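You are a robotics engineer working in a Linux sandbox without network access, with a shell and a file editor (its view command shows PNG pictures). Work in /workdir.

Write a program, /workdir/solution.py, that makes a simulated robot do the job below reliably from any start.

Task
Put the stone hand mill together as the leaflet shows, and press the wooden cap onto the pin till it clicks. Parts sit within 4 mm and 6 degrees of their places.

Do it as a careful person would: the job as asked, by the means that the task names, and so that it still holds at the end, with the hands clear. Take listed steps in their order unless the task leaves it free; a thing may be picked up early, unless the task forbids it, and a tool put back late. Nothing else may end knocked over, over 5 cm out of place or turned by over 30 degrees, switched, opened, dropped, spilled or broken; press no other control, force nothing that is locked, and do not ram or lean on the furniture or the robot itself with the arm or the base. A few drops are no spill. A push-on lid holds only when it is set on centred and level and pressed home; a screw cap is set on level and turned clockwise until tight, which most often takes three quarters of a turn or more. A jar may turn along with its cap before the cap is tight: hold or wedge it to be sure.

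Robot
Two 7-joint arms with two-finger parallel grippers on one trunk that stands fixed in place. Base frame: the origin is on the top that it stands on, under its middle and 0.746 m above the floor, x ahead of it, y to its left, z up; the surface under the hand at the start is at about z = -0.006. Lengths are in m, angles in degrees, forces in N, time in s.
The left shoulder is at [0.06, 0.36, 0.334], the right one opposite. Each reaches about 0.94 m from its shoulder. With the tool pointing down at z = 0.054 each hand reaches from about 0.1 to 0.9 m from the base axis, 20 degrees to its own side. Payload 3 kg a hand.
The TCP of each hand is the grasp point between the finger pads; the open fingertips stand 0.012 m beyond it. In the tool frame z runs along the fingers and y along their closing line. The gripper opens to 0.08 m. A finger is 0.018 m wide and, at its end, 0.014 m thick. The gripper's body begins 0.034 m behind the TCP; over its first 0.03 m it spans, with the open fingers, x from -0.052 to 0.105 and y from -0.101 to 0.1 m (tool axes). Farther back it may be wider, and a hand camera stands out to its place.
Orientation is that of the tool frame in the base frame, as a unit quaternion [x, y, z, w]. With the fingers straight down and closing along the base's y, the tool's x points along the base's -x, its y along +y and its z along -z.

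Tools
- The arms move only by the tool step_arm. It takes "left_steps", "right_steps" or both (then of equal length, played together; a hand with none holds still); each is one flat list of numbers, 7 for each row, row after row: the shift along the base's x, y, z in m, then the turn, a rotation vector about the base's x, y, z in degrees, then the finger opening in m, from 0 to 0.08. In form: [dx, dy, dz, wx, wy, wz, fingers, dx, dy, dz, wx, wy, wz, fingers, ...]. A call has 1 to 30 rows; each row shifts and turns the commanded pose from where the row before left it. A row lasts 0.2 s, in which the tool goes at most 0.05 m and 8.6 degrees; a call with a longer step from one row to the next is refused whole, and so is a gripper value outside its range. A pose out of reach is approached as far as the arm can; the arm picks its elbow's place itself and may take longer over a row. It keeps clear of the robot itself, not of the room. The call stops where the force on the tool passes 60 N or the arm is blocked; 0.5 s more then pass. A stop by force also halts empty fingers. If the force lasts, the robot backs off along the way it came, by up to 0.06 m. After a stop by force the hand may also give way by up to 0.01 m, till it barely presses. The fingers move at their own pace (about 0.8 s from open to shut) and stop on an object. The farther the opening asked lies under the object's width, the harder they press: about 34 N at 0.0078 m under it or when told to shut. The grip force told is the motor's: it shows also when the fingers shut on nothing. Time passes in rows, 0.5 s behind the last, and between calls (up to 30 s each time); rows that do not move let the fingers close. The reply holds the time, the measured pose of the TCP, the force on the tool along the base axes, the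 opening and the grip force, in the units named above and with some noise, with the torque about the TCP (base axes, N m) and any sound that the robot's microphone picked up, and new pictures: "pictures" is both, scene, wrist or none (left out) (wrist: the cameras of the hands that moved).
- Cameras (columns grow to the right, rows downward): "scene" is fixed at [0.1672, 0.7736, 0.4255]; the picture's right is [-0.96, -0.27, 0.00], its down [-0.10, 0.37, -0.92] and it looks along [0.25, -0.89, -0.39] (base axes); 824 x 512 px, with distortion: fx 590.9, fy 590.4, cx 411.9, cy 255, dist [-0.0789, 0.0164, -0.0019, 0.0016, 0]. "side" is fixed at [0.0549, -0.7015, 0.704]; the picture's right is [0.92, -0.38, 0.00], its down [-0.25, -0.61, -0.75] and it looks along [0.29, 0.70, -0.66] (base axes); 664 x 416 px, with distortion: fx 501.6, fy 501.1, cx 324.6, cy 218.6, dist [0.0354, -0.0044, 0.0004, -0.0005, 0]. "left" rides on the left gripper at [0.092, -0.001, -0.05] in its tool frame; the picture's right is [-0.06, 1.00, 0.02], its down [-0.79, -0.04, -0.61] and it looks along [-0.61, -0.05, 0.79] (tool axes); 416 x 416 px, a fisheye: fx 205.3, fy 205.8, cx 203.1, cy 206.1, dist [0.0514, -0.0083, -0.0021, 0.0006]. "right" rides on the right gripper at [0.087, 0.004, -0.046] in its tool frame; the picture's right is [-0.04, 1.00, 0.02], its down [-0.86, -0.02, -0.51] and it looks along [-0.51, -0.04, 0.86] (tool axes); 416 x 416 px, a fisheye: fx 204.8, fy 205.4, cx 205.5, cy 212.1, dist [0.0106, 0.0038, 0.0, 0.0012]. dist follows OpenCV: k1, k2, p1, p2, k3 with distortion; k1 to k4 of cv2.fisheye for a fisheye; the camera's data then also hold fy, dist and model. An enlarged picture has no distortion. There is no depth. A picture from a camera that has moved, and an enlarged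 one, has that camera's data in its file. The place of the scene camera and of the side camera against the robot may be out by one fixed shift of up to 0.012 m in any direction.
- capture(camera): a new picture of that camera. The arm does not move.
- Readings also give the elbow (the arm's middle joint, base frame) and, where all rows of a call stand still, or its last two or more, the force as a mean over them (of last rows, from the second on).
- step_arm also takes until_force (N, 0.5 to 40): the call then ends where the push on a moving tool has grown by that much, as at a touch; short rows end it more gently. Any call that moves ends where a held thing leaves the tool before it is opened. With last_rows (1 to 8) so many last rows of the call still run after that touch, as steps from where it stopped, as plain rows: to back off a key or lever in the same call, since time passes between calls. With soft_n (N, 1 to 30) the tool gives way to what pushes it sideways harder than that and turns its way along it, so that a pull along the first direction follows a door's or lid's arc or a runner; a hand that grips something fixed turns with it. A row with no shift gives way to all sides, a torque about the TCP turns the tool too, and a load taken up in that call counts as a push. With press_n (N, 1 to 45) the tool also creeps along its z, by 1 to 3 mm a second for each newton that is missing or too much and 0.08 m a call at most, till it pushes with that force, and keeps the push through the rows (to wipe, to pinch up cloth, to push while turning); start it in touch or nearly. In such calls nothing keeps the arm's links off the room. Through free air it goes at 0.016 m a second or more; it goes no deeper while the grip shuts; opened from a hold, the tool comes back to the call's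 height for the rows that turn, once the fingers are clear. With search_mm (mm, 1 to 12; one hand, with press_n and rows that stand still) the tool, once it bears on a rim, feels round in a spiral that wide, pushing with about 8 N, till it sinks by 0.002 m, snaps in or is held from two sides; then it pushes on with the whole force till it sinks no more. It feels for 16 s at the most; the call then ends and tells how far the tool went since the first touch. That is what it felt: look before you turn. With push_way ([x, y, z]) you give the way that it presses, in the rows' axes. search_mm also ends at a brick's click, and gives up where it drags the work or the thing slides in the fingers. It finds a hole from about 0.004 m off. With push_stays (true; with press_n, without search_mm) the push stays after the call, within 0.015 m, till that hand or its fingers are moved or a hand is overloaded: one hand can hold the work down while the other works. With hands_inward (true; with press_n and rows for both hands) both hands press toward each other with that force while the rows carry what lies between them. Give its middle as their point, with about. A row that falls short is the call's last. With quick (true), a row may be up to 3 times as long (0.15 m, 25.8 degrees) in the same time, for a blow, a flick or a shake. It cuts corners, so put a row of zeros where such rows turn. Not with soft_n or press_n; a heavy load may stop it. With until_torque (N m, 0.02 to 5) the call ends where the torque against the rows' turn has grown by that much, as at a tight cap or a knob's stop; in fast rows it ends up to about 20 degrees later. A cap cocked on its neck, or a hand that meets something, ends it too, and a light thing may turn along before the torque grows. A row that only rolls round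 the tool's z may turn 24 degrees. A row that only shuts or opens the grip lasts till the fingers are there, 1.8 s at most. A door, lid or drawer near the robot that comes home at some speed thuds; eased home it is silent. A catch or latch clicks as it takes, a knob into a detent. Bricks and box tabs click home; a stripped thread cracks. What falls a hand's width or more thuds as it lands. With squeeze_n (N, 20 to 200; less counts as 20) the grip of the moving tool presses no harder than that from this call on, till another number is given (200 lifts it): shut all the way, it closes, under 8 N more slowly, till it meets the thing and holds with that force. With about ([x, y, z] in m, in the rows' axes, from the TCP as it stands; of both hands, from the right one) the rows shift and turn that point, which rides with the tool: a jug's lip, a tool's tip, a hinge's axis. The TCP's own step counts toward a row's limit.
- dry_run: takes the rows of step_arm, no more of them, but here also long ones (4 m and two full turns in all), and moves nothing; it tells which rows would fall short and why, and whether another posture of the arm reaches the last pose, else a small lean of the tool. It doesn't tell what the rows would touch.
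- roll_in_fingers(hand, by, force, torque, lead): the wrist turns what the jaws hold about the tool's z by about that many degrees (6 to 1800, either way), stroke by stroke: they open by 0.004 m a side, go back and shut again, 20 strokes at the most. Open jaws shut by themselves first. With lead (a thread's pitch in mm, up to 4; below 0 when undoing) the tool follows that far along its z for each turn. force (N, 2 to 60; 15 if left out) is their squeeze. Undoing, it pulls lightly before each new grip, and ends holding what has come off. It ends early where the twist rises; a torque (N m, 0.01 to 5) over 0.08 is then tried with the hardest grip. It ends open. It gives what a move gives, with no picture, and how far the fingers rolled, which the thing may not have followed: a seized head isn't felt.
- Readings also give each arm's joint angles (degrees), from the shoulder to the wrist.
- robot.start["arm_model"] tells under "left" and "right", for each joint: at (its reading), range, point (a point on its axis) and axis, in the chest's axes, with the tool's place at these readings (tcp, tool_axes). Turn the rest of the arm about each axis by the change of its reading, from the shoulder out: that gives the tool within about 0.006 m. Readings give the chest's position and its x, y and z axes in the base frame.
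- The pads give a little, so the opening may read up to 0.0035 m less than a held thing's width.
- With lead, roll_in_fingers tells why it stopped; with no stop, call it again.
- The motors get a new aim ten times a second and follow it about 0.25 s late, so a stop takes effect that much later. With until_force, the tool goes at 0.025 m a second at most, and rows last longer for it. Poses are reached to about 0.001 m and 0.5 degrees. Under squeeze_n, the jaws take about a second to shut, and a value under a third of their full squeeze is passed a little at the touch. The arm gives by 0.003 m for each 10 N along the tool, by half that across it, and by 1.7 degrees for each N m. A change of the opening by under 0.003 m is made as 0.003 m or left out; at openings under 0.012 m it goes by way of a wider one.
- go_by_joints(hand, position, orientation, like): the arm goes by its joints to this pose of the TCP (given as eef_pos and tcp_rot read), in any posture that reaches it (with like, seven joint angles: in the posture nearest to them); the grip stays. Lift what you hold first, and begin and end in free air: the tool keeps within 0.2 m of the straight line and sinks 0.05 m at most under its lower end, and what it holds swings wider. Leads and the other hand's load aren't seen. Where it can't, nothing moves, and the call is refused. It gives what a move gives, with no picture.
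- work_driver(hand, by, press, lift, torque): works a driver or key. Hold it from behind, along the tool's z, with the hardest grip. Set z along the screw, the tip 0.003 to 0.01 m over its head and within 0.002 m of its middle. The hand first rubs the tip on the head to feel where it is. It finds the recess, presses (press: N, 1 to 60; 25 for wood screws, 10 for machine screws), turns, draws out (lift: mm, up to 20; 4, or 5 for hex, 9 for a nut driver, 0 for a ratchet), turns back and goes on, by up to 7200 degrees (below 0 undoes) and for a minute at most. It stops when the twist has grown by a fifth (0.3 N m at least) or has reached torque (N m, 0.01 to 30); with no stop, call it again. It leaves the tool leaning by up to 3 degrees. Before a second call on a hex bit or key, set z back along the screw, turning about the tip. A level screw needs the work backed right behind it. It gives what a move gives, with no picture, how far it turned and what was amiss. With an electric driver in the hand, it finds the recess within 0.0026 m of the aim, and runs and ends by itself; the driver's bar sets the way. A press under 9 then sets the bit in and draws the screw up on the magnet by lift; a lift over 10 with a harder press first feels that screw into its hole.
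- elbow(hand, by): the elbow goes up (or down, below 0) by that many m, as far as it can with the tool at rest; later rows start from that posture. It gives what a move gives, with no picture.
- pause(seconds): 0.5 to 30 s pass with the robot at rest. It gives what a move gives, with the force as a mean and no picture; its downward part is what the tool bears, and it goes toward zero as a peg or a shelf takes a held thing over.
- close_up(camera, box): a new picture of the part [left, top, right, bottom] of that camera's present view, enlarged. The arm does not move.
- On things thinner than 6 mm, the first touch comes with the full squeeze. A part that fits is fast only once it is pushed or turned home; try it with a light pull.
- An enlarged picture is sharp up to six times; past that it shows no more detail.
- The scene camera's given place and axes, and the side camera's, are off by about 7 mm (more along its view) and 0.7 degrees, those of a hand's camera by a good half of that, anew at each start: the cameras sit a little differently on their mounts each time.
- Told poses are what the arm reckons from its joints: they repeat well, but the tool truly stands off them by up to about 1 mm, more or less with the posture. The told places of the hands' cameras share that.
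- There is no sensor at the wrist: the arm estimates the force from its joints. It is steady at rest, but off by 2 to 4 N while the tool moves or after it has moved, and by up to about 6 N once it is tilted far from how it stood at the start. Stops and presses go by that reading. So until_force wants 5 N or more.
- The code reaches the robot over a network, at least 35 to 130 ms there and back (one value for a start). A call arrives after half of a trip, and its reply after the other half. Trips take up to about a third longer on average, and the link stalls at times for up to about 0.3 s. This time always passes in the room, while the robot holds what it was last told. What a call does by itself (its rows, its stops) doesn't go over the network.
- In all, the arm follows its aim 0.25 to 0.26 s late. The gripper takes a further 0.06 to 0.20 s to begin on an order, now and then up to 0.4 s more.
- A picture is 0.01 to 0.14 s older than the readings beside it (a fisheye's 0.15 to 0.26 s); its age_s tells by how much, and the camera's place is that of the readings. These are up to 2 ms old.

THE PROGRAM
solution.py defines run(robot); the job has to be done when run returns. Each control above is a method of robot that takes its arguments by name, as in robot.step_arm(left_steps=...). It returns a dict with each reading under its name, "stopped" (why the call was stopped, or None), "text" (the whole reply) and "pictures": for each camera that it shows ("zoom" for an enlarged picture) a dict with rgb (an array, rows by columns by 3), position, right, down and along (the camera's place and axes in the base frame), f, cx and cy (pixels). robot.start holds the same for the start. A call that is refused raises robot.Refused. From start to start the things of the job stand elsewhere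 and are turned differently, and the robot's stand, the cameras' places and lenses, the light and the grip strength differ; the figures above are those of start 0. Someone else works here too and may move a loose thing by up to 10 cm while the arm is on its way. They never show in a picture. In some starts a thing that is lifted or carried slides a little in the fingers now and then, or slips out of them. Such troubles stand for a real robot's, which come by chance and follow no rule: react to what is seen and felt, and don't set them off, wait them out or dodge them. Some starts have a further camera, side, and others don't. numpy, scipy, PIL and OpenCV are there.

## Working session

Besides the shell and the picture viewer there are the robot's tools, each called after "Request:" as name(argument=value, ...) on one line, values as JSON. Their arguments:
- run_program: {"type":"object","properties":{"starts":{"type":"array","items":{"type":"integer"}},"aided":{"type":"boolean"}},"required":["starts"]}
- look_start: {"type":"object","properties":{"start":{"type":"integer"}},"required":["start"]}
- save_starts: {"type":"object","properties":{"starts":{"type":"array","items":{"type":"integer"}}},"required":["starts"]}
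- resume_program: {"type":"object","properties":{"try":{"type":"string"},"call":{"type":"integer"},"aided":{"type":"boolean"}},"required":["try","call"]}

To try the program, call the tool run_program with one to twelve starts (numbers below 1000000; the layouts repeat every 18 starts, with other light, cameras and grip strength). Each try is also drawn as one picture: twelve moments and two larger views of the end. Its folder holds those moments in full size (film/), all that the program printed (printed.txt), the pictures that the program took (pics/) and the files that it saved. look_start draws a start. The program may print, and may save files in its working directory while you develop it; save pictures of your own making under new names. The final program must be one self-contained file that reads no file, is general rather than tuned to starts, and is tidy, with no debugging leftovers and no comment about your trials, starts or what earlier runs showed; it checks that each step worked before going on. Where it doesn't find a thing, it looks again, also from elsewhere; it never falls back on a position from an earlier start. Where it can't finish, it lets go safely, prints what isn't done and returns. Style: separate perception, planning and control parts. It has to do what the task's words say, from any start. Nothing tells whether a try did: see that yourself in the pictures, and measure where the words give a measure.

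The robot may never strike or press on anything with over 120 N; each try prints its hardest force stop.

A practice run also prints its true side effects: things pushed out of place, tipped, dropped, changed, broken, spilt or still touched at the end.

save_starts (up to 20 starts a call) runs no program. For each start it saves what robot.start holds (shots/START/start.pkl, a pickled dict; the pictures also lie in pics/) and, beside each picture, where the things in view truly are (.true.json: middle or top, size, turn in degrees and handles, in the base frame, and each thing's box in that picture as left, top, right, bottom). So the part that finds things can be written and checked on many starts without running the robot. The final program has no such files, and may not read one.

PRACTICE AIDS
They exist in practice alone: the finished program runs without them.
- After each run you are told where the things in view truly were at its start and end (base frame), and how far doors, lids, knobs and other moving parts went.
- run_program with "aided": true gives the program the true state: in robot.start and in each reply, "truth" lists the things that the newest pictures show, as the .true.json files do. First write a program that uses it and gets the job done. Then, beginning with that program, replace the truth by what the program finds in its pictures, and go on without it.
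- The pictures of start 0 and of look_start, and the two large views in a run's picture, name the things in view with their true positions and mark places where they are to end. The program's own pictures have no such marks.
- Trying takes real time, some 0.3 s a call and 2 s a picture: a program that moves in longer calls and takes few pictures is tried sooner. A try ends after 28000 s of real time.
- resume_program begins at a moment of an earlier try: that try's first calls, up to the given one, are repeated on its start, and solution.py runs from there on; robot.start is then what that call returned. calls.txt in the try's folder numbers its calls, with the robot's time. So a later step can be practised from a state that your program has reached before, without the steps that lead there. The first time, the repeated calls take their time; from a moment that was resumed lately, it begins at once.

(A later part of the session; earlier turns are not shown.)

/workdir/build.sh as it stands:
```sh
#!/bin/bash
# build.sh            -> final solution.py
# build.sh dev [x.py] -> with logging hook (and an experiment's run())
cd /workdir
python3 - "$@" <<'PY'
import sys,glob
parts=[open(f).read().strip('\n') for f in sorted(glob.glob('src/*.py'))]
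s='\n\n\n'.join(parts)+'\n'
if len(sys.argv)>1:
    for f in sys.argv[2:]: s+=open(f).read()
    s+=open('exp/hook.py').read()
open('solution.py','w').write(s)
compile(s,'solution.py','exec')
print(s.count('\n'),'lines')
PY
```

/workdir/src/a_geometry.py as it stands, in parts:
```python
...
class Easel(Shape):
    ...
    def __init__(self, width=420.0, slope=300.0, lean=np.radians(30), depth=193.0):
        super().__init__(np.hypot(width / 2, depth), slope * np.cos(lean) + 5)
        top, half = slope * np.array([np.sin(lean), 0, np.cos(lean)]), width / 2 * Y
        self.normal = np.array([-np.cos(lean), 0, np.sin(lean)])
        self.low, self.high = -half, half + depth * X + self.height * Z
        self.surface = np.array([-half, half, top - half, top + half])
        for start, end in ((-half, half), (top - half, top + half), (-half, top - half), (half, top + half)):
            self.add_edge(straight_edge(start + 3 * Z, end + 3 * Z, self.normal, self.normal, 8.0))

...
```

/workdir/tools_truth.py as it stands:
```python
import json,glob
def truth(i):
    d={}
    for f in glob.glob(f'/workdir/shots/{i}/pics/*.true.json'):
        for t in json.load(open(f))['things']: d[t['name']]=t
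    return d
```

```bash
cd /workdir && cat src/d_planning.py
```

```text
# ======================================================================================
# Planning
# ======================================================================================

WRIST_LENGTH, WRIST_OFFSET = 0.207, 0.088
COLUMN_RADIUS = 0.08
TRAVEL_HEIGHT = 0.125
WORK_HALF_WIDTH = 0.57

# The parts in the leaflet's order, each with the part that carries it and its place on that part.
SEATS = {
    "pin": ("base", (0, 0, BORE_FLOOR)),
    "stone": ("base", (0, 0, BED_HEIGHT)),
    "bridge": ("stone", (0, 0, STONE_HEIGHT - SLOT_DEPTH)),
    "cap": ("base", (0, 0, BORE_FLOOR + PIN_SHOULDER)),
    "handle": ("stone", (0, HANDLE_OFFSET, STONE_HEIGHT - TENON_LENGTH)),
}
MOST_TILT = {"pin": 6, "stone": 1.5, "bridge": 3.5, "cap": 10, "handle": 5}


class Limb:
    """What an arm can reach and what room its hand takes up.

    A posture tells a tool pose round the shoulder: the wrist's bearing and distance, the
    tool's height, its lean (two angles) and its twist."""

    def __init__(self, shoulder, camera):
        self.shoulder, self.camera = shoulder, camera
        self.middle_twist = -45 * np.sign(shoulder[1])
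        self.body = body_points(origin(camera.told_mount))

    def bearing(self, point):
        return heading(point - self.shoulder)

    def posture(self, tool):
        wrist = origin(tool) - WRIST_LENGTH * axis(tool) - self.shoulder
        ahead = turn(-heading(wrist) * Z) @ tool
        lean = swing(-Z, axis(ahead))
        twist = self.middle_twist + wrap(heading(-(turn(-lean) @ ahead)[:3, 0]) - self.middle_twist)
        return np.array([heading(wrist), length(wrist[:2]), tool[2, 3], lean[0], lean[1], twist])

    def tool(self, posture):
        bearing, distance, height, roll, pitch, twist = posture
        pose = turn(bearing * Z) @ turn([roll, pitch, 0]) @ turn(twist * Z) @ FINGERS_DOWN
        place = self.shoulder + apply(turn(bearing * Z), distance * X) + WRIST_LENGTH * axis(pose)
        return shift([place[0], place[1], height]) @ pose

    def ease(self, tool):
        """How far a pose lies inside the arm's reach, in metres; below zero it lies outside."""
        _, distance, height, roll, pitch, twist = self.posture(tool)
        lean = turn([roll, pitch, 0])
        wrist = distance * X + (height - self.shoulder[2]) * Z + apply(lean, WRIST_LENGTH * Z - WRIST_OFFSET * X)
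        return min(length(wrist) - 0.18, 0.68 - length(wrist), wrist[0] - 0.15,
                   (155 - abs(twist - self.middle_twist)) * 2 * MM)

    def points(self, gap):
        return np.concatenate([self.body, finger_points(round(gap, 3))])

    def between(self, start, end):
        """Poses that lead round the shoulder from start to end, a short step apart."""
        a, b = self.posture(start), self.posture(end)
        count = int(np.ceil(max(np.abs((b - a) / [4, 0.02, 0.02, 6, 6, 8]).max(), 1)))
        return [self.tool(a + (b - a) * (i + 1) / count) for i in range(count)]

    def aim(self, target, distance, twist, pitch, rise):
        """The tool pose whose camera has the target at this distance, rise above the picture's middle."""
        pose = turn(self.bearing(target) * Z) @ turn(pitch * Y) @ turn(twist * Z) @ FINGERS_DOWN
        seen = apply(pose @ self.camera.mount, unit(np.array([0, -rise, 1])) * distance)
        return shift(target - seen) @ pose


class Scene:
    """What is known of the table and the things on it."""

    def __init__(self, shoulders, midline):
        self.columns = np.array([*shoulders, 0 * Z])[:, :2]
        self.things = {}
        self.table, self.scale, self.midline = 0.0, 1.0, midline

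    @property
    def free_height(self):
        """The height above which only things that are already known can be met."""
        return self.table + (TRAVEL_HEIGHT if "leaflet" in self.things else SHAPES["leaflet"].height * MM + 0.03)

    def add(self, *things):
        self.things.update((thing.kind, thing) for thing in things)

    def others(self, *kinds):
        return [thing for kind, thing in self.things.items() if kind not in kinds]

    def clearance(self, points, *ignored, enough=0.03):
        """The least distance from the points to the table, its ends, the robot's columns and the things."""
        least = min(enough, points[:, 2].min() - self.table,
                    WORK_HALF_WIDTH - np.abs(points[:, 1] - self.midline).max(),
                    length(points[:, None, :2] - self.columns).min() - COLUMN_RADIUS)
        for thing in self.others(*ignored):
            near = points[length(points - thing.middle) < thing.extent + least]
            least = thing.distance(near).min(initial=least)
        return least

    def spots(self, levels=(0,)):
        """A grid over the work area, at these heights above the table (nominal millimetres)."""
        return lattice(np.arange(0.12, 0.62, CELL), self.midline + span_of(WORK_HALF_WIDTH - CELL / 2, CELL),
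                       self.table + np.array(levels) * self.scale * MM)

    def resting_spots(self):
        """Where a loose part may rest: on the table, on a board, or on the mill."""
        base = self.things["base"]
        high = self.spots((BED_HEIGHT, BED_HEIGHT + STONE_HEIGHT))
        return np.concatenate([self.spots((0, BOARD_SIZE[2])), high[length((high - base.middle)[:, :2]) < 0.11]])

    def seat(self, kind):
        """The pose that a part has in the finished mill."""
        carrier, place = SEATS[kind]
        return self.things[carrier].pose @ shift(np.array(place) * self.scale * MM)

    def is_seated(self, kind):
        thing = self.things.get(kind)
        if thing is None or SEATS[kind][0] not in self.things:
            return False
        offset, skew = min((length(thing.middle - goal.middle), length(turn_between(thing.pose, goal.pose)))[::-1]
                           for goal in self.seated_poses(thing))[::-1]
        return offset < 3 * MM and (skew if kind == "bridge" else thing.tilt) < MOST_TILT[kind]

    def is_capped(self):
        """Whether the cap sits on the pin's tip, pressed home or not."""
        cap = self.things.get("cap")
        if cap is None:
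            return False
        offset = origin(cap.pose) - origin(self.seat("cap"))
        return length(offset[:2]) < 4 * MM and abs(offset[2]) < 12 * MM and cap.tilt < 15

    def seated_poses(self, thing):
        if thing.kind == "bridge":
            turns = [0 * Z, 180 * Z, 180 * X, 180 * Y]
        else:
            turns = [angle * Z for angle in range(0, 360, 15)]
        seated = thing.at(self.seat(thing.kind))
        return [seated.moved(turn_about(seated.middle, seated.pose[:3, :3] @ degrees)) for degrees in turns]


def route(scene, limb, start, goal, points):
    """A path that rises, crosses above the things and sinks to the goal; None if there is none.

    points are those of the hand and its load, in the tool frame."""
    direct = limb.between(start, goal)
    overhang = max(pose[2, 3] - apply(pose, points)[:, 2].min() for pose in [start, *direct])
    if length((apply(goal, points) - apply(start, points))[:, :2]).max() < 0.03:
        return direct
    for floor in scene.free_height + overhang + np.arange(0, 0.25, 0.025):
        up, down = (shift(max(floor - pose[2, 3], 0) * Z) @ pose for pose in (start, goal))
        across = limb.between(up, down)
        if all(scene.clearance(apply(pose, points)) > 0.012 for pose in across):
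            return [*limb.between(start, up), *across, *limb.between(down, goal)]
    return None


def viewpoints(scene, limb, target, distance, twist, pitch, rise):
    """Poses above the things to look at the target from; those most like the wish come first."""
    points = limb.points(WIDE_OPEN)
    changes = itertools.product((1, 1.2, 1.45, 1.75), range(-40, 41, 8))
    for factor, change in sorted(changes, key=lambda pair: 30 * pair[0] + abs(pair[1])):
        pose = limb.aim(target, factor * distance, twist, np.clip(pitch + change, -35, 42), rise)
        hand = apply(pose, points)
        if limb.ease(pose) > 0.01 and hand[:, 2].min() > scene.free_height and scene.clearance(hand) > 0.02:
            yield pose


@dataclass(frozen=True, eq=False)
class Grip:
    """A tool pose in which the fingers close on a part where it lies."""
    tool: np.ndarray
    width: float
    cost: float

    @property
    def opening(self):
        return self.width + 12 * MM


@dataclass(frozen=True, eq=False)
class Plan:
    side: str
    grip: Grip
    goal: Thing
    cost: float


# Where on a pad the part may bear (along the tool's x and z, in mm), and what that costs.
PAD_CONTACTS = [(0, 1, 0), (0, 6, 0.3), (0, 8, 0.6), (4, 8, 1.2), (-4, 8, 1.2), (6, 9, 3), (-6, 9, 3)]


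def closing_on(line, up=Z):
    """The most nearly upright tool orientation that closes along the line."""
    pose = np.eye(4)
    across = unit(np.cross(up, line))
    pose[:3, :3] = np.column_stack([across, line, np.cross(across, line)])
    return pose


def stone_grips(stone):
    """One finger goes into the eye and one against the rim, clear of the slots."""
    wall = (STONE_RADIUS - EYE_RADIUS) * stone.mm + 2 * MM
    height = STONE_HEIGHT * stone.mm + np.interp(stone.scale, (0.93, 1.05), (3.5, 2)) * MM
    for side, slant, sign in itertools.product((90, 270), range(-30, 31, 10), (1, -1)):
        out = (stone.pose @ turn((side + slant) * Z))[:3, 0]
        place = origin(stone.pose) + out * (STONE_RADIUS * stone.mm - wall / 2) + axis(stone.pose) * height
        yield Grip(shift(place) @ closing_on(sign * out, axis(stone.pose)), wall, (slant / 25) ** 2)


def pinches(thing):
    """Ways to pinch a small part: a point in it, the closing line, the part's width there and a cost."""
    long_way, wide_way, up = thing.pose[:3, :3].T
    if thing.kind == "bridge":
        standing = abs(long_way[2]) > 0.7
        for line in (wide_way, -wide_way, up, -up):
            if abs(line[2]) < 0.72:
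                line = line if abs(line[2]) < 0.1 else unit(line - line[2] * Z)
                width = (abs(line @ wide_way) * BRIDGE_SIZE[1] + abs(line @ up) * BRIDGE_SIZE[2]) * thing.mm
                for offset in (0, 12, -12, 28, -28):
                    point = thing.middle + offset * thing.mm * long_way + (not standing) * 3 * MM * Z
                    yield point, line, width, (offset / 20) ** 2
        return
    heights, width = {"pin": ((46, 52), 10), "cap": ((9, 12), 26), "handle": ((70, 62), 26.5)}[thing.kind]
    if thing.tilt < 10:
        lines = [unit(np.cross(up, apply(turn(angle * Z), X))) for angle in range(0, 360, 15)]
    elif thing.tilt > 170:
        lines = [apply(turn(angle * Z), X) for angle in range(0, 360, 15)]
    else:
        lines = [sign * unit(np.cross(up, Z)) for sign in (1, -1)]
    for (rank, height), line in itertools.product(enumerate(heights), lines):
        yield thing.on_axis(height), line, width * thing.mm, 0.5 * rank


def grips(thing):
    if thing.kind == "stone":
        return list(stone_grips(thing))
    return [Grip(shift(point) @ closing_on(line) @ turn(pitch * Y) @ shift(-np.array([x, 0, z]) * MM), width,
                 cost + pad_cost)
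            for point, line, width, cost in pinches(thing) for pitch in range(-55, 56, 11)
            for x, z, pad_cost in PAD_CONTACTS if x * pitch < 0 or x == 0]


def posture_cost(limb, tool):
    """How awkward it is for the arm to come down to a pose; infinite where it cannot."""
    ease = min(limb.ease(shift(height * Z) @ tool) for height in (0, TRAVEL_HEIGHT))
    roll, pitch, twist = limb.posture(tool)[3:]
    if ease < 0 or np.hypot(roll, pitch) > 60:
        return np.inf
    return (roll / 12) ** 2 + (pitch / 22) ** 2 + (twist / 130) ** 2 + 4 * max(1 - ease / 0.05, 0) ** 2


def crowding_cost(scene, limb, tool, opening, thing):
    """How close the hand comes to anything on its way down to a pose where it holds the thing."""
    heights = np.array([0, 0.015, 0.04, 0.07])[:, None, None] * Z
    fingers, body = ((apply(tool, points) + heights).reshape(-1, 3)
                     for points in (finger_points(round(opening, 3)), limb.body))
    ignored = ("stone", "pin") if thing.kind == "stone" else (thing.kind,)
    by_fingers = scene.clearance(fingers, *ignored, enough=6 * MM)
    if by_fingers < 1 * MM:
        return np.inf
    by_body = min(scene.clearance(body, thing.kind), thing.distance(apply(tool, limb.body)).min() + 2 * MM)
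    if by_body < 5 * MM:
        return np.inf
    return 2 * (1 - by_fingers / (6 * MM)) ** 2 + 4 * max(1 - by_body / 0.015, 0) ** 2


def plans(scene, limbs, thing, goals, most_lean=90):
    """Ways to take the thing to one of the goals in one grip, the best first.

    Cheap estimates are refined only while they lead the queue."""
    def refinements(side, grip):
        limb = limbs[side]
        cost = grip.cost + posture_cost(limb, grip.tool)
        yield cost, None
        cost += crowding_cost(scene, limb, grip.tool, grip.opening, thing)
        yield cost, None
        hold = inverse(thing.pose) @ grip.tool
        ranked = sorted((posture_cost(limb, goal.pose @ hold) + extra, i) for i, (goal, extra) in enumerate(goals)
                        if angle_between(axis(goal.pose @ hold), -Z) <= most_lean)
        best = Plan(side, grip, thing, np.inf)
        for awkward, i in ranked[:8]:
            if cost + awkward >= best.cost:
                break
            yield cost + awkward, None
            goal = goals[i][0]
            total = cost + awkward + crowding_cost(scene, limb, goal.pose @ hold, grip.opening, goal)
            best = min(best, Plan(side, grip, goal, total), key=lambda plan: plan.cost)
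        yield best.cost, best
        yield np.inf, None

    queue = [(grip.cost + (angle_between(axis(grip.tool), -Z) / 22) ** 2, i, None, refinements(side, grip))
             for i, (side, grip) in enumerate(itertools.product(limbs, grips(thing)))]
    heapq.heapify(queue)
    while queue and queue[0][0] < np.inf:
        _, i, plan, steps = queue[0]
        if plan:
            yield plan
        cost, plan = next(steps)
        heapq.heapreplace(queue, (cost, i, plan, steps))


def free_spots(scene, limbs, thing):
    """Places on the bare table with room round them, near the thing and easy to reach."""
    spots = lattice(np.arange(0.18, 0.56, 0.02), scene.midline + span_of(0.44, 0.02), [scene.table])
    room = np.min([other.distance(spots + 4 * MM * Z) for other in scene.others(thing.kind)], 0)
    headroom = np.min([other.distance(spots + 0.07 * Z) for other in scene.others(thing.kind)], 0)
    chosen = []
    for limb in limbs.values():
        reach = length((spots - limb.shoulder)[:, :2])
        cost = (length(spots - thing.middle) / 0.2 + ((reach - 0.42) / 0.08) ** 2
                + np.maximum(0.09 - headroom, 0) / 0.01 + np.where(room > thing.extent + 0.015, 0, np.inf))
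        for _ in range(2):
            best = cost.argmin()
            if cost[best] < np.inf:
                chosen.append(spots[best])
                cost[length(spots - spots[best]) < 0.1] = np.inf
    return chosen


def staging_poses(scene, limbs, thing):
    """Poses on the table that bring an awkwardly lying part closer to its attitude in the mill.

    Returns lists of goals, the most helpful first."""
    def turned(direction, to):
        return thing.moved(turn_about(thing.middle, swing(direction, to)))

    long_way, _, up = thing.pose[:3, :3].T
    if thing.kind == "bridge":
        on_side = abs(up[2]) < 0.3 and abs(long_way[2]) < 0.7
        stages = [[turned(sign * (long_way if on_side else up), Z) for sign in (1, -1)]]
    else:
        stages = [[turned(up, Z)]]
        if thing.tilt > 120:
            stages.append([turned(up, apply(turn(angle * Z), X)) for angle in range(0, 360, 30)])
    spots = free_spots(scene, limbs, thing)
    return [[(attitude.moved(turn(yaw * Z)).set_down(spot), length(spot - thing.middle) / 0.2)
             for attitude in stage for spot in spots for yaw in range(0, 360, 20)]
            for stage in [*stages, [thing]]]
```

```bash
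cd /workdir && cat src/e_control.py src/f_task.py
```

```text
# ======================================================================================
# Control
# ======================================================================================

ROW_TIME = 0.2
MOST_ROWS = 30
FREE_SPEED, CARRY_SPEED, NEAR_SPEED, TOUCH_SPEED = 0.2, 0.12, 0.04, 0.008


class Trouble(Exception):
    """Something did not go as planned."""


def paced(path, speed):
    """Poses along the path, one for each row, that start and end gently."""
    turn_speed = min(38, 320 * speed)
    legs = [max(length(origin(b) - origin(a)) / speed, length(turn_between(a, b)) / turn_speed, 1e-6)
            for a, b in zip(path, path[1:])]
    times = np.cumsum([0, *legs])
    ramp = int(np.ceil(speed / NEAR_SPEED))
    count = int(np.ceil(times[-1] / ROW_TIME)) + ramp - 1
    steps = np.minimum(np.minimum(np.arange(count), np.arange(count)[::-1]) + 1, ramp)
    poses = []
    for place in np.interp(np.cumsum(steps) / steps.sum() * times[-1], times, np.arange(len(path))):
        i = min(int(place), len(path) - 2)
        a, b, part = path[i], path[i + 1], place - i
        poses.append(shift(part * (origin(b) - origin(a))) @ turn_about(origin(a), part * turn_between(a, b)) @ a)
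    return poses


class Arm:
    """One arm with its gripper and camera. Its load is the part it holds, in the tool frame."""

    def __init__(self, robot, side):
        self.robot, self.side = robot, side
        self.read(robot.start)
        self.opening = WIDE_OPEN
        self.load, self.load_gap = None, 0.0
        self.camera = HandCamera(robot.capture(camera=side)["pictures"][side], self.pose)
        shoulder = np.add(robot.start["chest position"], robot.start["arm_model"][side]["point"][0])
        self.limb = Limb(shoulder, self.camera)

    def read(self, reply):
        self.pose = shift(reply[f"{self.side}_eef_pos"])
        self.pose[:3, :3] = Rotation.from_quat(reply[f"{self.side}_tcp_rot"]).as_matrix()
        self.gap = reply[f"{self.side}_finger_gap"]
        self.force = np.array(reply[f"{self.side}_wrist_force"])
        self.reply = reply

    def rows(self, poses):
        return [[*(origin(b) - origin(a)), *turn_between(a, b), self.opening]
                for a, b in zip([self.pose, *poses], poses)]

    def steps(self, rows):
        return {f"{self.side}_steps": [float(value) for row in rows for value in row]}

    def can_follow(self, path):
        poses = path[::-1][::len(path) // MOST_ROWS + 1][::-1]
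        try:
            return "fall short" not in self.robot.dry_run(**self.steps(self.rows(poses)))["text"]
        except self.robot.Refused:
            return False

    def play(self, rows, **options):
        self.read(self.robot.step_arm(**self.steps(rows), **options))
        if self.load and self.gap < self.load_gap / 2:
            kind, self.load = self.load.kind, None
            raise Trouble(f"the {kind} slipped out of the fingers")

    def follow(self, path, speed, **options):
        """Go along the path. Tells whether the arm came to its end without being stopped."""
        poses = paced([self.pose, *path], speed)
        rows = self.rows(poses + poses[-1:])
        for first in range(0, len(rows), MOST_ROWS):
            self.play(rows[first:first + MOST_ROWS], **options)
            if self.reply["stopped"]:
                return False
        return True

    def is_at(self, pose, tolerance):
        return (length(origin(pose) - origin(self.pose)) < tolerance
                and length(turn_between(self.pose, pose)) < tolerance / MM)

    def settle(self, pose):
        """Make a short move through free air, and correct what it falls short by."""
        for _ in range(3):
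            if not self.is_at(pose, 0.25 * MM) and not self.follow([pose], NEAR_SPEED):
                raise Trouble(f"the {self.side} arm was stopped")

    def creep(self, path, force=8):
        """Go slowly along the path, till something is touched. Tells whether the way was free."""
        return self.follow(path, TOUCH_SPEED, until_force=force)

    def rise(self, height):
        self.follow([shift(height * Z) @ self.pose], NEAR_SPEED)

    def stay(self, count, **options):
        self.play(self.rows([self.pose] * count), **options)

    def set_fingers(self, opening):
        self.opening = min(opening, WIDE_OPEN)
        self.stay(2)

    def points(self):
        """Points on the hand and its load, in the tool frame."""
        hand = self.limb.points(max(self.gap, self.opening))
        return np.concatenate([hand, self.load.surface()]) if self.load else hand

    def look(self, points=None, margin=0.01):
        """The camera's whole picture, or an enlarged one of the points."""
        if points is None:
            picture = self.robot.capture(camera=self.side)["pictures"][self.side]
        else:
            box = self.camera.frame(self.pose, points, margin)
            picture = self.robot.close_up(camera=self.side, box=box)["pictures"]["zoom"]
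        return View(picture, self.camera, self.gap)


class Crew:
    """The two arms: one works while the other waits high above the table."""

    def __init__(self, robot):
        self.arms = {side: Arm(robot, side) for side in ("right", "left")}
        self.limbs = {side: arm.limb for side, arm in self.arms.items()}
        self.scene = Scene([limb.shoulder for limb in self.limbs.values()],
                           np.mean([arm.pose[1, 3] for arm in self.arms.values()]))
        self.working = None

    def raise_hands(self):
        for arm in self.arms.values():
            height = max(self.scene.free_height + 0.1 - arm.pose[2, 3], 0)
            arm.follow([shift(height * Z) @ arm.pose], FREE_SPEED)

    def move(self, arm, goal):
        """Take the arm to a pose in free air. Tells whether there was a way."""
        path = route(self.scene, arm.limb, arm.pose, goal, arm.points())
        if path is None or not arm.can_follow(path):
            return False
        if not arm.follow(path, CARRY_SPEED if arm.load else FREE_SPEED):
            raise Trouble(f"the {arm.side} arm was stopped on its way")
        return arm.is_at(goal, 5 * MM)

    def park(self, arm):
        spot = arm.limb.shoulder + [0.38, 0, 0.25]
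        spot[1] = np.clip(spot[1], self.scene.midline - 0.42, self.scene.midline + 0.42)
        self.move(arm, shift(spot) @ FINGERS_DOWN)

    def call(self, arm):
        if self.working is not arm:
            self.park(next(other for other in self.arms.values() if other is not arm))
            self.working = arm

    def travel(self, arm, goal):
        self.call(arm)
        return self.move(arm, goal)

    def nearest_first(self, point):
        """The arms in the order in which they suit a place, with a liking for the one at work."""
        return sorted(self.arms.values(),
                      key=lambda arm: max(length((point - arm.limb.shoulder)[:2]), 0.58) - 0.02 * (arm is self.working))


class Scout:
    """Carries the cameras about and keeps the scene up to date."""

    def __init__(self, crew):
        self.crew, self.scene = crew, crew.scene
        self.surveys = itertools.count()

    def aim(self, arm, target, distance, twist, pitch, rise=0.25):
        arm.opening = WIDE_OPEN
        poses = viewpoints(self.scene, arm.limb, target, distance, twist, pitch, rise)
        return any(self.crew.travel(arm, pose) for pose in itertools.islice(poses, 4))

    def calibrate(self, arm, base):
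        """Calibrate the arm's camera on the base. Returns the views and the middle of the base's face."""
        face, mirror = base.on_axis(BED_HEIGHT), np.sign(arm.limb.shoulder[1])
        wishes = [(0.25, 0, 0), (0.16, 70, 0), (0.17, 0, 28), (0.19, 0, -20), (0.16, -60, 0), (0.17, -120, 10)]
        views = [arm.look(face[None], 0.085) for distance, twist, pitch in wishes
                 if self.aim(arm, face, distance, mirror * twist, pitch)]
        height = calibrate(arm.camera, views, face, 0.047) if len(views) >= 4 else None
        if height is None:
            raise Trouble(f"the {arm.side} camera's views of the base do not agree")
        return views, np.array([*face[:2], height])

    def find_base(self, arm):
        """Find the base and the leaflet from above, and take the mill's size and the table's height."""
        scene, views = self.scene, []
        for offsets in ((0.12, -0.12), (-0.3, 0, 0.3)):
            views += [arm.look() for offset in offsets
                      if self.aim(arm, np.array([0.3, scene.midline + offset, scene.table]), 0.42, 0, 15)]
            found = overview(views, scene.spots())
            if found:
                break
        else:
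            raise Trouble("the base and the leaflet are not to be seen")
        scene.add(*found)
        scene.midline = scene.things["base"].middle[1]
        close, face = self.calibrate(arm, scene.things["base"])
        scene.table = face[2] - BED_HEIGHT * MM
        scene.add(*overview(views, scene.spots()))
        base = measure_base(np.array([*scene.things["base"].middle[:2], face[2]]), close)
        if base.score < RECOGNISED:
            raise Trouble("the base could not be measured")
        scene.add(base)
        scene.table, scene.scale = base.pose[2, 3], base.scale

    def survey(self, arm):
        """Pictures of the arm's half of the table; each survey is taken from somewhat other places."""
        base, mirror = origin(self.scene.things["base"].pose), np.sign(arm.limb.shoulder[1])
        nudge = 0.025 * np.sin(next(self.surveys) // 2 * np.array([2.1, 4.2, 0]))
        offsets = [(-0.05, 0.05), (0.06, 0.05), (0.06, 0.2), (-0.05, 0.2), (-0.05, 0.35), (0.06, 0.35)]
        return [arm.look() for x, y in offsets
                if self.aim(arm, np.array([base[0] + x, self.scene.midline + mirror * y, base[2]]) + nudge,
                            0.28, 0, 20)]

    def close_views(self, points, margin):
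        """Enlarged pictures of the points from three sides."""
        target = (points.min(0) + points.max(0)) / 2
        for arm in self.crew.nearest_first(target):
            way = 1 if arm.limb.posture(arm.pose)[5] > 0 else -1
            views = [arm.look(points, margin) for twist in (75, 0, -75)
                     if self.aim(arm, target, 0.17, way * twist, 0, 0.08)]
            if len(views) >= 2:
                return views
        return []

    def inspect(self, guess):
        """Look closely where a thing is thought to be. Tells whether it is there."""
        views = self.close_views(guess.surface(), 0.014)
        thing = identify(guess, views, self.scene.others(guess.kind))
        if thing.score > RECOGNISED:
            self.scene.add(thing)
        return thing.score > RECOGNISED

    def search(self, kind, views):
        scene = self.scene
        spots = scene.spots() if kind == "base" else scene.resting_spots()
        return any(self.inspect(guess) for guess in candidates(kind, [scene.scale], spots, views, scene.others(kind), 3))

    def take_stock(self):
        """Calibrate both cameras and find everything on the table."""
        scene = self.scene
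        first, second = sorted(self.crew.arms.values(), key=lambda arm: abs(arm.limb.shoulder[1] - scene.midline))
        self.find_base(first)
        for arm in (first, second):
            if arm is second:
                self.calibrate(arm, scene.things["base"])
            views = self.survey(arm)
            half = scene.spots()[(scene.spots()[:, 1] - scene.midline) * arm.limb.shoulder[1] > 0]
            board = find_board(views, half, scene.scale, scene.others("board", "rack"))
            scene.add(*board)
            for kind in ("stone",) if arm.side == "left" else ("handle", "bridge", "cap", "pin"):
                self.search(kind, views)

    def locate(self, kind):
        """Find a thing afresh: where it was last seen, or else anywhere on the table."""
        last = self.scene.things.get(kind)
        if last and self.inspect(last):
            return
        if kind != "base":
            self.scene.things.pop(kind, None)
        near = last.middle if last else origin(self.crew.working.pose)
        for arm in sorted(self.crew.arms.values(), key=lambda arm: (self.scene.midline - near[1]) * arm.limb.shoulder[1]):
            if self.search(kind, self.survey(arm)):
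                return
        raise Trouble(f"the {kind} is not to be found")

    def review(self):
        """Measure the base and the parts on it afresh; parts that are no longer there are forgotten."""
        scene = self.scene
        base = scene.things["base"]
        mounted = [thing for thing in scene.others("base", "leaflet", "board", "rack")
                   if length((thing.middle - base.middle)[:2]) < STONE_RADIUS * base.mm]
        bed = Thing("stone", scene.seat("stone"), scene.scale)
        views = self.close_views(np.concatenate([thing.surface() for thing in [bed, *mounted]]), 0.02)
        seen = identify(base, views, scene.others("base"))
        if seen.score < RECOGNISED:
            self.locate("base")
            moved = shift(scene.things["base"].middle - base.middle)
            scene.add(*(thing.moved(moved) for thing in mounted))
            raise Trouble("the base has moved")
        scene.add(seen)
        for thing in sorted(mounted, key=lambda thing: -thing.middle[2]):
            if thing.kind == "pin" and scene.is_capped():
                continue
            seen = identify(thing, views, scene.others(thing.kind))
            if seen.score > RECOGNISED:
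                scene.add(seen)
            else:
                del scene.things[thing.kind]
# For each part: how far it slides home from the first touch, and how short of home it may be let go (mm).
STROKES = {"pin": (24, 0.5), "stone": (47.6, 0), "bridge": (27.6, 3.5), "cap": (9, 0), "handle": (24.3, 0.5)}


class Fitter:
    """Picks the parts up and puts them in their places."""

    def __init__(self, crew):
        self.crew, self.scene = crew, crew.scene

    def go(self, arm, goal):
        if not self.crew.travel(arm, goal):
            raise Trouble(f"the {arm.side} arm cannot get to its work")

    def workable(self, thing, options):
        """The first of the plans that its arm can carry out."""
        for plan in itertools.islice(options, 12):
            arm = self.crew.arms[plan.side]
            self.crew.call(arm)
            points = arm.limb.points(plan.grip.opening)
            there = route(self.scene, arm.limb, arm.pose, plan.grip.tool, points)
            onward = route(self.scene, arm.limb, plan.grip.tool,
                           plan.goal.pose @ inverse(thing.pose) @ plan.grip.tool, points)
            if there and onward and arm.can_follow(there + onward):
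                return plan
        return None

    def confirm(self, arm, thing, tolerance):
        """Check from where the hand is that the part still lies in its place."""
        view = arm.look(thing.surface(), 0.012)
        seen = track(thing, view, self.scene.others(thing.kind))
        if seen.score < 0.4 or length(seen.middle - thing.middle) > tolerance:
            raise Trouble(f"the {thing.kind} is no longer where it was")
        return seen

    def pick(self, arm, thing, grip):
        hold = inverse(thing.pose) @ grip.tool
        tips = apply(grip.tool, finger_points(round(grip.opening, 3)))[:, 2].min()
        above = shift((thing.surface()[:, 2].max() + 0.012 - tips) * Z)
        arm.opening = grip.opening
        self.go(arm, above @ grip.tool)
        thing = self.confirm(arm, thing, 6 * MM)
        arm.settle(above @ thing.pose @ hold)
        if not arm.creep([thing.pose @ hold]) and not arm.is_at(thing.pose @ hold, 1.5 * MM):
            raise Trouble(f"the fingers met something beside the {thing.kind}")
        thing = self.confirm(arm, thing, 3 * MM)
        arm.set_fingers(0)
        if abs(arm.gap - grip.width) > 5 * MM + 0.1 * grip.width:
            arm.set_fingers(grip.opening)
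            raise Trouble(f"the fingers did not close on the {thing.kind}")
        arm.load, arm.load_gap = thing.moved(inverse(arm.pose)), arm.gap
        del self.scene.things[thing.kind]
        arm.rise(0.03)
        self.check_load(arm)

    def check_load(self, arm):
        """See how the part sits in the fingers."""
        view = arm.look(apply(arm.pose, arm.load.surface()), 0.008)
        held = find_held(arm.load.moved(view.tool), view, self.scene.others())
        if held.score < 0.35:
            raise Trouble(f"the {held.kind} cannot be made out in the fingers")
        arm.load = held.moved(inverse(view.tool))

    def release(self, arm):
        """Open the fingers a little and draw them up clear of the part."""
        thing, arm.load = arm.load.moved(arm.pose), None
        self.scene.add(thing)
        if thing.kind == "stone":
            arm.opening = arm.gap + 3.5 * MM
            outward = unit((origin(arm.pose) - thing.middle) * (X + Y))
            arm.play(arm.rows([shift(outward * MM) @ arm.pose] * 4))
        else:
            arm.set_fingers(arm.gap + 10 * MM)
        tips = apply(arm.pose, finger_points(round(arm.gap, 3)))[:, 2].min()
        arm.follow([shift(0.012 * Z) @ arm.pose], 2 * TOUCH_SPEED)
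        arm.rise(max(thing.surface()[:, 2].max() - tips, 0.02))

    def set_down(self, arm, goal):
        """Put the held part down on the table."""
        self.go(arm, shift(0.02 * Z) @ goal.pose @ inverse(arm.load.pose))
        self.check_load(arm)
        tool = goal.pose @ inverse(arm.load.pose)
        arm.settle(shift(0.012 * Z) @ tool)
        arm.creep([tool], 20 if goal.kind == "stone" else 6)
        self.release(arm)

    def sight(self, arm, kind):
        """Measure, past the held part, the things that are to take it."""
        scene = self.scene
        held = arm.load.moved(arm.pose)
        for name in {"pin": ["base"], "stone": ["base"], "bridge": ["stone", "pin"], "cap": ["pin"],
                     "handle": ["stone"]}[kind]:
            thing = scene.things[name]
            if name == "pin":
                points = thing.on_axis(PIN_SHOULDER)[None]
            elif kind == "pin":
                points = thing.on_axis(BOSS_HEIGHT) + lattice((-0.02, 0.02), (-0.02, 0.02), [0])
            else:
                points = thing.surface()
            view = arm.look(points, 0.022 if name == "pin" else 0.004)
            seen = track(thing, view, [held, *scene.others(name)])
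            if seen.score < 0.4:
                raise Trouble(f"the {name} is not where it was")
            scene.add(seen)

    def way_in(self, arm, goal):
        """The tool poses that lead the held part from just above its first touch to its place."""
        stroke, short = STROKES[goal.kind]
        tool = goal.pose @ inverse(arm.load.pose)
        up = goal.mm * Z
        if goal.kind == "stone":
            outward = unit((origin(tool) - goal.middle) * (X + Y)) * MM
            offsets = [4 * outward + (stroke + 3) * up, 4 * outward + 8 * up, 0.8 * outward]
        elif goal.kind in ("bridge", "cap"):
            to_tip = (self.scene.things["pin"].on_axis(PIN_LENGTH) - goal.middle) * (X + Y)
            offsets = [to_tip + (stroke + 3) * up, to_tip + (stroke - 7) * up]
            offsets += [(SLOT_DEPTH + 3) * up, short * up] if goal.kind == "bridge" else []
        else:
            offsets = [(stroke + 3) * up, short * up]
        return [shift(offset) @ tool for offset in offsets]

    def insert(self, arm, goal):
        kind = goal.kind
        variant = inverse(self.scene.seat(kind)) @ goal.pose
        for attempt in range(3):
            entry = self.way_in(arm, goal)[0]
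            aside = unit((goal.middle - origin(entry @ arm.camera.mount)) * (X + Y))
            self.go(arm, shift(0.012 * Z + (0.04 if kind == "stone" else 0.015) * aside) @ entry)
            self.sight(arm, kind)
            self.check_load(arm)
            goal = goal.at(self.scene.seat(kind) @ variant)
            entry, *way = self.way_in(arm, goal)
            arm.settle(entry)
            arm.creep(way, 25 if kind == "stone" else 8)
            short = arm.pose[2, 3] - way[-1][2, 3]
            if short < {"pin": 12, "stone": 3, "bridge": 3, "cap": 6, "handle": 2}[kind] * MM:
                self.release(arm)
                return
            arm.rise(entry[2, 3] - arm.pose[2, 3] + 5 * MM)
        raise Trouble(f"the {kind} does not go into its place")

    def advance(self, kind):
        """Put the part in its place, or else on the table in a handier attitude."""
        scene, limbs = self.scene, self.crew.limbs
        thing = scene.things[kind]
        lifted = shift(STROKES[kind][1] * thing.mm * Z)
        seats = [(goal.moved(lifted), 0) for goal in scene.seated_poses(thing)]
        plan = self.workable(thing, plans(scene, limbs, thing, seats, 47))
        if plan:
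            self.pick(self.crew.arms[plan.side], thing, plan.grip)
            self.insert(self.crew.arms[plan.side], plan.goal.moved(inverse(lifted)))
            return True
        for goals in staging_poses(scene, limbs, thing):
            plan = self.workable(thing, plans(scene, limbs, thing, goals))
            if plan:
                self.pick(self.crew.arms[plan.side], thing, plan.grip)
                self.set_down(self.crew.arms[plan.side], plan.goal)
                return False
        raise Trouble(f"there is no way to take hold of the {kind}")

    def press_cap(self):
        """Press the cap home with shut fingers. Tells whether it clicked."""
        cap = self.scene.things["cap"]
        top = cap.on_axis(cap.shape.height)
        arm = self.crew.nearest_first(top)[0]
        tool = shift(top + FINGERTIP * Z) @ turn(arm.limb.bearing(top) * Z) @ FINGERS_DOWN
        arm.opening = 0
        self.go(arm, shift(0.015 * Z) @ tool)
        arm.settle(shift(5 * MM * Z) @ tool)
        arm.creep([shift(-0.012 * Z) @ tool])
        arm.stay(10, press_n=45)
        arm.rise(0.03)


def run(robot):
    crew = Crew(robot)
    scene, scout, fitter = crew.scene, Scout(crew), Fitter(crew)
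    crew.raise_hands()
    scout.take_stock()
    for kind in SEATS:
        for attempt in range(4):
            try:
                if attempt or kind not in scene.things:
                    scout.locate(kind)
                if fitter.advance(kind):
                    scout.review()
                if kind == "cap" and scene.is_capped():
                    fitter.press_cap()
                    scout.review()
                if scene.is_seated(kind):
                    break
            except Trouble as trouble:
                print(trouble)
                if crew.working.load:
                    return
        else:
            print("not done:", kind)
            return
    crew.park(crew.working)
```

```bash
cd /workdir && cat exp/trace.py exp/hook.py exp/off.py exp/t2.py; cat mont.py
```

```text
# ---- dev trace ----
import re as _re, time as _time
np.set_printoptions(suppress=True, linewidth=200, precision=1)
_T = open('trace.txt', 'w')
_CLK = [0, 0]
def _say(*a): print(f'[{_CLK[0]:.0f}s c{_CLK[1]} p{len(_LOG) - 1}]', *a, file=_T, flush=True)
def _d(t):
    if isinstance(t, Thing): return f"{t.kind}({t.middle * 1e3} y{heading(t.pose[:3, 0]):.0f} t{t.tilt:.1f} q{t.score:.2f})"
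    if isinstance(t, Plan): return f"Plan({t.side} cost {t.cost:.1f} grip {t.grip.cost:.1f} lean {angle_between(axis(t.grip.tool), -Z):.0f} -> {_d(t.goal)})"
    if isinstance(t, Arm): return t.side
    if isinstance(t, list) and t and isinstance(t[0], Thing): return ' '.join(_d(x) for x in t)
    if isinstance(t, (str, bool, np.bool_, float, type(None))): return str(t)
    return '.'
def _wrap(owner, name, before=False):
    f = owner[name] if isinstance(owner, dict) else getattr(owner, name)
    def g(*a, **k):
        if before: _say('>', name, *[x for x in map(_d, a) if x != '.'])
        t0 = _time.process_time(); r = f(*a, **k)
        if not before:
            _say(' ', name, _d(r), f'{_time.process_time() - t0:.1f}s')
            for x in a:
                for v in (x if isinstance(x, list) else [x]):
                    if isinstance(v, View) and isinstance(r, Thing): _LOG[v.index].setdefault('fits', []).append((r.kind, r.pose, r.scale, r.score))
        return r
    if isinstance(owner, dict): owner[name] = g
    else: setattr(owner, name, g)
for _n in ('identify', 'candidates', 'measure_base', 'find_board', 'find_held', 'track'):
    if _n in globals(): _wrap(globals(), _n)
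for _c in (Scout, Fitter):
    for _n in list(vars(_c)):
        if _n in ('workable', 'choose'): _wrap(_c, _n)
        elif not _n.startswith('_') and _n not in ('aim', 'go', 'way_in', 'close_views', 'confirm', 'check_load', 'inspect'): _wrap(_c, _n, True)
_play = Arm.play
def _p(self, rows, **o):
    start = origin(self.pose).copy()
    try: _play(self, rows, **o)
    finally:
        r = self.reply; _CLK[0] = r['clock']
        extra = ' '.join(l for l in r['text'].split('\n') if not l.startswith(('left', 'right', 'chest', 'clock', 'truth', 'stops so')))
        asked = np.array(rows)[:, :3].sum(0); err = origin(self.pose) - start - asked
        if o or extra or length(err) > 0.002 or self.load or length(asked) < 0.003:
            _say('   ', self.side[0], o or '', 'ask', asked * 1e3, 'err', err * 1e3, 'z', round(self.pose[2, 3] * 1e3, 1), 'F', self.force, 'gap', round(self.gap * 1e3, 1), extra[:230])
Arm.play = _p
_ci = Crew.__init__
class _Counting:
    def __init__(s, r): s._r = r
    def __getattr__(s, n):
        x = getattr(s._r, n)
        if n in ('start', 'Refused'): return x
        def g(**k):
            _CLK[1] += 1; r = x(**k)
            if n == 'dry_run' and 'fall short' in r['text']: _say('    dry:', r['text'][:200].replace('\n', ' '))
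            return r
        return g
Crew.__init__ = lambda self, robot: _ci(self, _Counting(robot))
Trouble.__init__ = lambda self, m: (_say('!!', m), Exception.__init__(self, m))[1]


# ---- dev hook ----
import pickle as _pickle, traceback as _tb, time as _time
_LOG = []
TAG = ['']
_vi = View.__init__
def _init(self, picture, camera, gap):
    _vi(self, picture, camera, gap)
    self.index = len(_LOG)
    _LOG.append(dict(picture, gap=gap, cam=camera, tag=TAG[0] or '/'.join(f.name for f in _tb.extract_stack()[-5:-2])))
View.__init__ = _init
_run = run
def run(robot):
    t0 = _time.process_time()
    try:
        _run(robot)
    finally:
        for z in _LOG:
            c = z.pop('cam'); z['told_mount'] = c.told_mount; z['correction'] = c.correction
            z['lens'] = {k: v for k, v in c.lens.items() if k != 'rgb'}
        _pickle.dump(_LOG, open('log.pkl', 'wb'))
        print('pictures', len(_LOG), 'cpu', round(_time.process_time() - t0))
import sys,pickle,time,glob; sys.path.insert(0,'/workdir')
exec('\n'.join(open(f).read() for f in sorted(glob.glob('/workdir/src/*.py'))))
from mont import montage
from tools_truth import truth
np.set_printoptions(suppress=True,linewidth=200,precision=4)
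def draw(view,things,obs=(),k=2):
    im=view.picture['rgb'].astype(np.float32); im=np.clip(im*(120/np.median(im.mean(2)+1))**0.7,0,255).astype(np.uint8)
    im=cv2.resize(im,None,fx=k,fy=k,interpolation=cv2.INTER_CUBIC)
    for t in things:
        p,_=visible_outline(t,view,[o for o in obs if o is not t])
        for u in view.project(p): cv2.circle(im,tuple(np.round(((u+.5)*k-.5)*8).astype(int)),8,(0,255,0),-1,cv2.LINE_AA,3)
    return im
def desc(t): return 'None' if t is None else f"{t.kind} o={np.round(origin(t.pose)*1e3,1)} mid={np.round(t.middle*1e3,1)} yaw={heading(t.pose[:3,0]):.1f} tilt={t.tilt:.1f} s={t.scale:.4f} score={t.score:.2f}"
def load(run):
    L=pickle.load(open(f'/workdir/runs/{run}/log.pkl','rb')); cams={}; V=[]
    for z in L:
        key=z['told_mount'].tobytes()
        if key not in cams:
            c=HandCamera.__new__(HandCamera); c.lens=dict(z['lens'],rgb=np.zeros((416,416,3))); c.told_mount=z['told_mount']; c.correction=z['correction']; cams[key]=c
        v=View(z,cams[key],z['gap']); v.tag=z['tag']; V.append(v)
    return V
def tr(i): return {k.split()[-1] if 'board' not in k else k.split()[0]:v for k,v in truth(i%18).items()}
exec(open('exp/off.py').read())
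def rest(kind,scale,att,yaws): return [Thing(kind,turn(y*Z)@turn(att),scale).set_down(0*Z) for y in yaws]
def rep(tag,c,true,t0,tol=0.012):
    ok=[i for i,t in enumerate(c) if length((t.middle-true)[:2])<tol]; bad=[t for t in c if length((t.middle-true)[:2])>=tol]
    print(f"{tag}:#{ok[0] if ok else None} {c[ok[0]].score if ok else 0:.2f}/{bad[0].score:.2f} e{length((c[ok[0]].middle-true)[:3 if tol<0.02 else 2])*1e3 if ok else 0:.0f} {time.time()-t0:.1f}s",end=' | ')
for run in sorted(glob.glob('runs/011_*')):
    n=int(run.split('start')[1]); V=load(run[5:]); T=tr(n)
    if not V: continue
    print(n,end=' ')
    ov=[v for v in V if v.tag=='left over']; t0=time.time()
    c=distinct(sweep([Thing('base',np.eye(4),s) for s in np.arange(0.88,1.13,0.03)],lattice(np.arange(0.18,0.5,0.06),np.arange(-0.36,0.37,0.06),[-0.005]),lattice(span_of(0.03,0.003),span_of(0.03,0.003),[0]),ov,detail=120),0.03,5)
    rep('base',c,T['base']['centre'],t0); base=fit(c[0],ov,LEVEL_AND_SIZE); t0=time.time()
    c=distinct(sweep([Thing('leaflet',turn(y*Z)) for y in range(-20,21,2)],lattice(np.arange(0.36,0.62,0.06),base.middle[1]+span_of(0.18,0.06),[-0.005]),lattice(span_of(0.03,0.003),span_of(0.03,0.003),[-0.005,0.005]),ov,detail=120),0.03,5)
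    rep('leaf',c,np.array(T['leaflet']['centre'])-0.0965*turn((T['leaflet']['yaw']+90)*Z)[:3,0],t0,0.02)
    for h in ('left','right'):
        cal=[v for v in V if v.tag==h+' cal']; z=calibrate(cal[0].camera,cal,base.on_axis(BED_HEIGHT),0.048*base.scale)
        base=fit(base.moved(shift((z-base.on_axis(BED_HEIGHT)[2])*Z)),cal,LEVEL_AND_SIZE,reach=0.008); print(f'{h[0]} s={base.scale:.3f} dz={(base.on_axis(BED_HEIGHT)[2]-z)*1e3:.2f} {base.score:.2f}',end=' ')
    s=base.scale; tz=base.pose[2,3]; print('true',round(T['base']['size'][0]/0.21,3)); print('   ',end='')
    for kind,name,G,h in (('stone','millstone',rest('stone',s,0*Z,range(0,360,15)),1),('board','square',[g for k in (0.92,0.96,1,1.04,1.08) for g in rest('board',k,0*Z,range(0,90,3))],1),('board','beech',rest('board',s,0*Z,range(0,90,2)),-1),('pin','pin',rest('pin',s,0*Z,[0]),-1),('cap','cap',rest('cap',s,0*Z,[0]),-1),('bridge','bridge',rest('bridge',s,0*Z,range(0,180,8)),-1),('handle','handle',rest('handle',s,0*Z,[0])+rest('handle',s,86*Y,range(0,360,10)),-1)):
        sv=[v for v in V if v.tag==('left' if h>0 else 'right')+' survey']; t0=time.time()
        c=distinct(sweep(G,lattice(np.arange(0.12,0.55,0.06),base.middle[1]+h*np.arange(0.06,0.55,0.06),[tz]),lattice(span_of(0.03,0.003),span_of(0.03,0.003),[0,0.01] if kind!='board' else [0]),sv,[base]),0.02,12)
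        if name in T: rep(name[:6],c,T[name]['centre'],t0)
    print()
import sys,pickle,numpy as np,cv2
def montage(ims,out,cols=4,size=416,labels=None):
    T=[]
    for i,im in enumerate(ims):
        if im.ndim==2: im=np.dstack([im]*3)
        h,w=im.shape[:2]; k=size/max(h,w); im=cv2.resize(im,(int(w*k),int(h*k)),interpolation=cv2.INTER_AREA if k<1 else cv2.INTER_CUBIC)
        t=np.zeros((size,size,3),np.uint8); t[:im.shape[0],:im.shape[1]]=im
        cv2.putText(t,str(labels[i]) if labels else str(i),(3,14),0,0.45,(255,255,0),1); T.append(t)
    while len(T)%cols: T.append(np.zeros_like(T[0]))
    cv2.imwrite(out,np.vstack([np.hstack(T[i:i+cols]) for i in range(0,len(T),cols)])[...,::-1])
if __name__=='__main__':
    L=pickle.load(open(sys.argv[1]+'/log.pkl','rb'))
    idx=eval(sys.argv[2]) if len(sys.argv)>2 else range(len(L))
    montage([L[i]['rgb'] for i in idx],'tmp/m.png',int(sys.argv[3]) if len(sys.argv)>3 else 5,int(sys.argv[4]) if len(sys.argv)>4 else 330,[f"{i} {L[i]['tag']}" for i in idx])
```

View /workdir/start0/pics/000_side.png

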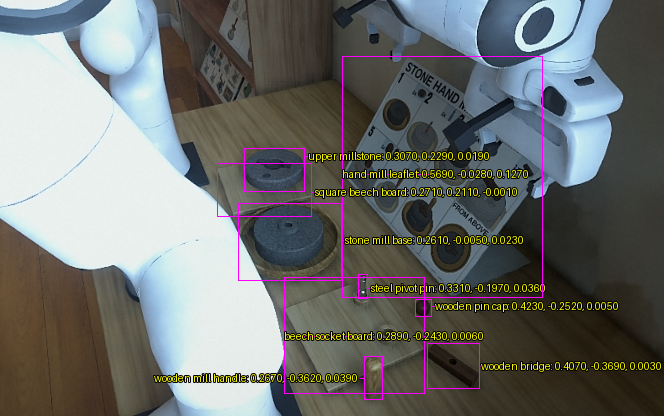

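```bash
cd /workdir; cat tools_truth.py; ls runs; cat runs/012_start18/trace.txt; python3 mont.py runs/012_start18 "range(2)" 2 416
```

```text
import json,glob
def truth(i):
    d={}
    for f in glob.glob(f'/workdir/shots/{i}/pics/*.true.json'):
        for t in json.load(open(f))['things']: d[t['name']]=t
    return d
002_start5
004_start0
005_start0
006_start0
007_start15
007_start2
007_start20
007_start27
007_start9
008_start15
008_start2
009_start13
009_start17
010_start18
010_start23
010_start9
011_start19
011_start21
011_start22
011_start24
011_start25
011_start27
011_start28
011_start29
011_start30
011_start31
011_start32
011_start35
012_start18
[4s c4 p-1] > take_stock
[4s c4 p-1] > find_base right
[15s c12 p1]   candidates base([264.  -10.4  27.8] y0 t0.0 q0.56) 0.6s
```

```bash
cd /workdir && sed -i 's/self.add_edge(straight_edge(start + 3 \* Z, end + 3 \* Z, self.normal, self.normal, 8.0))/self.add_edge(straight_edge(start + 3 * Z, end + 3 * Z, self.normal, -self.normal, 8.0))/' src/a_geometry.py && ./build.sh dev exp/trace.py
```

```text
1709 lines
```

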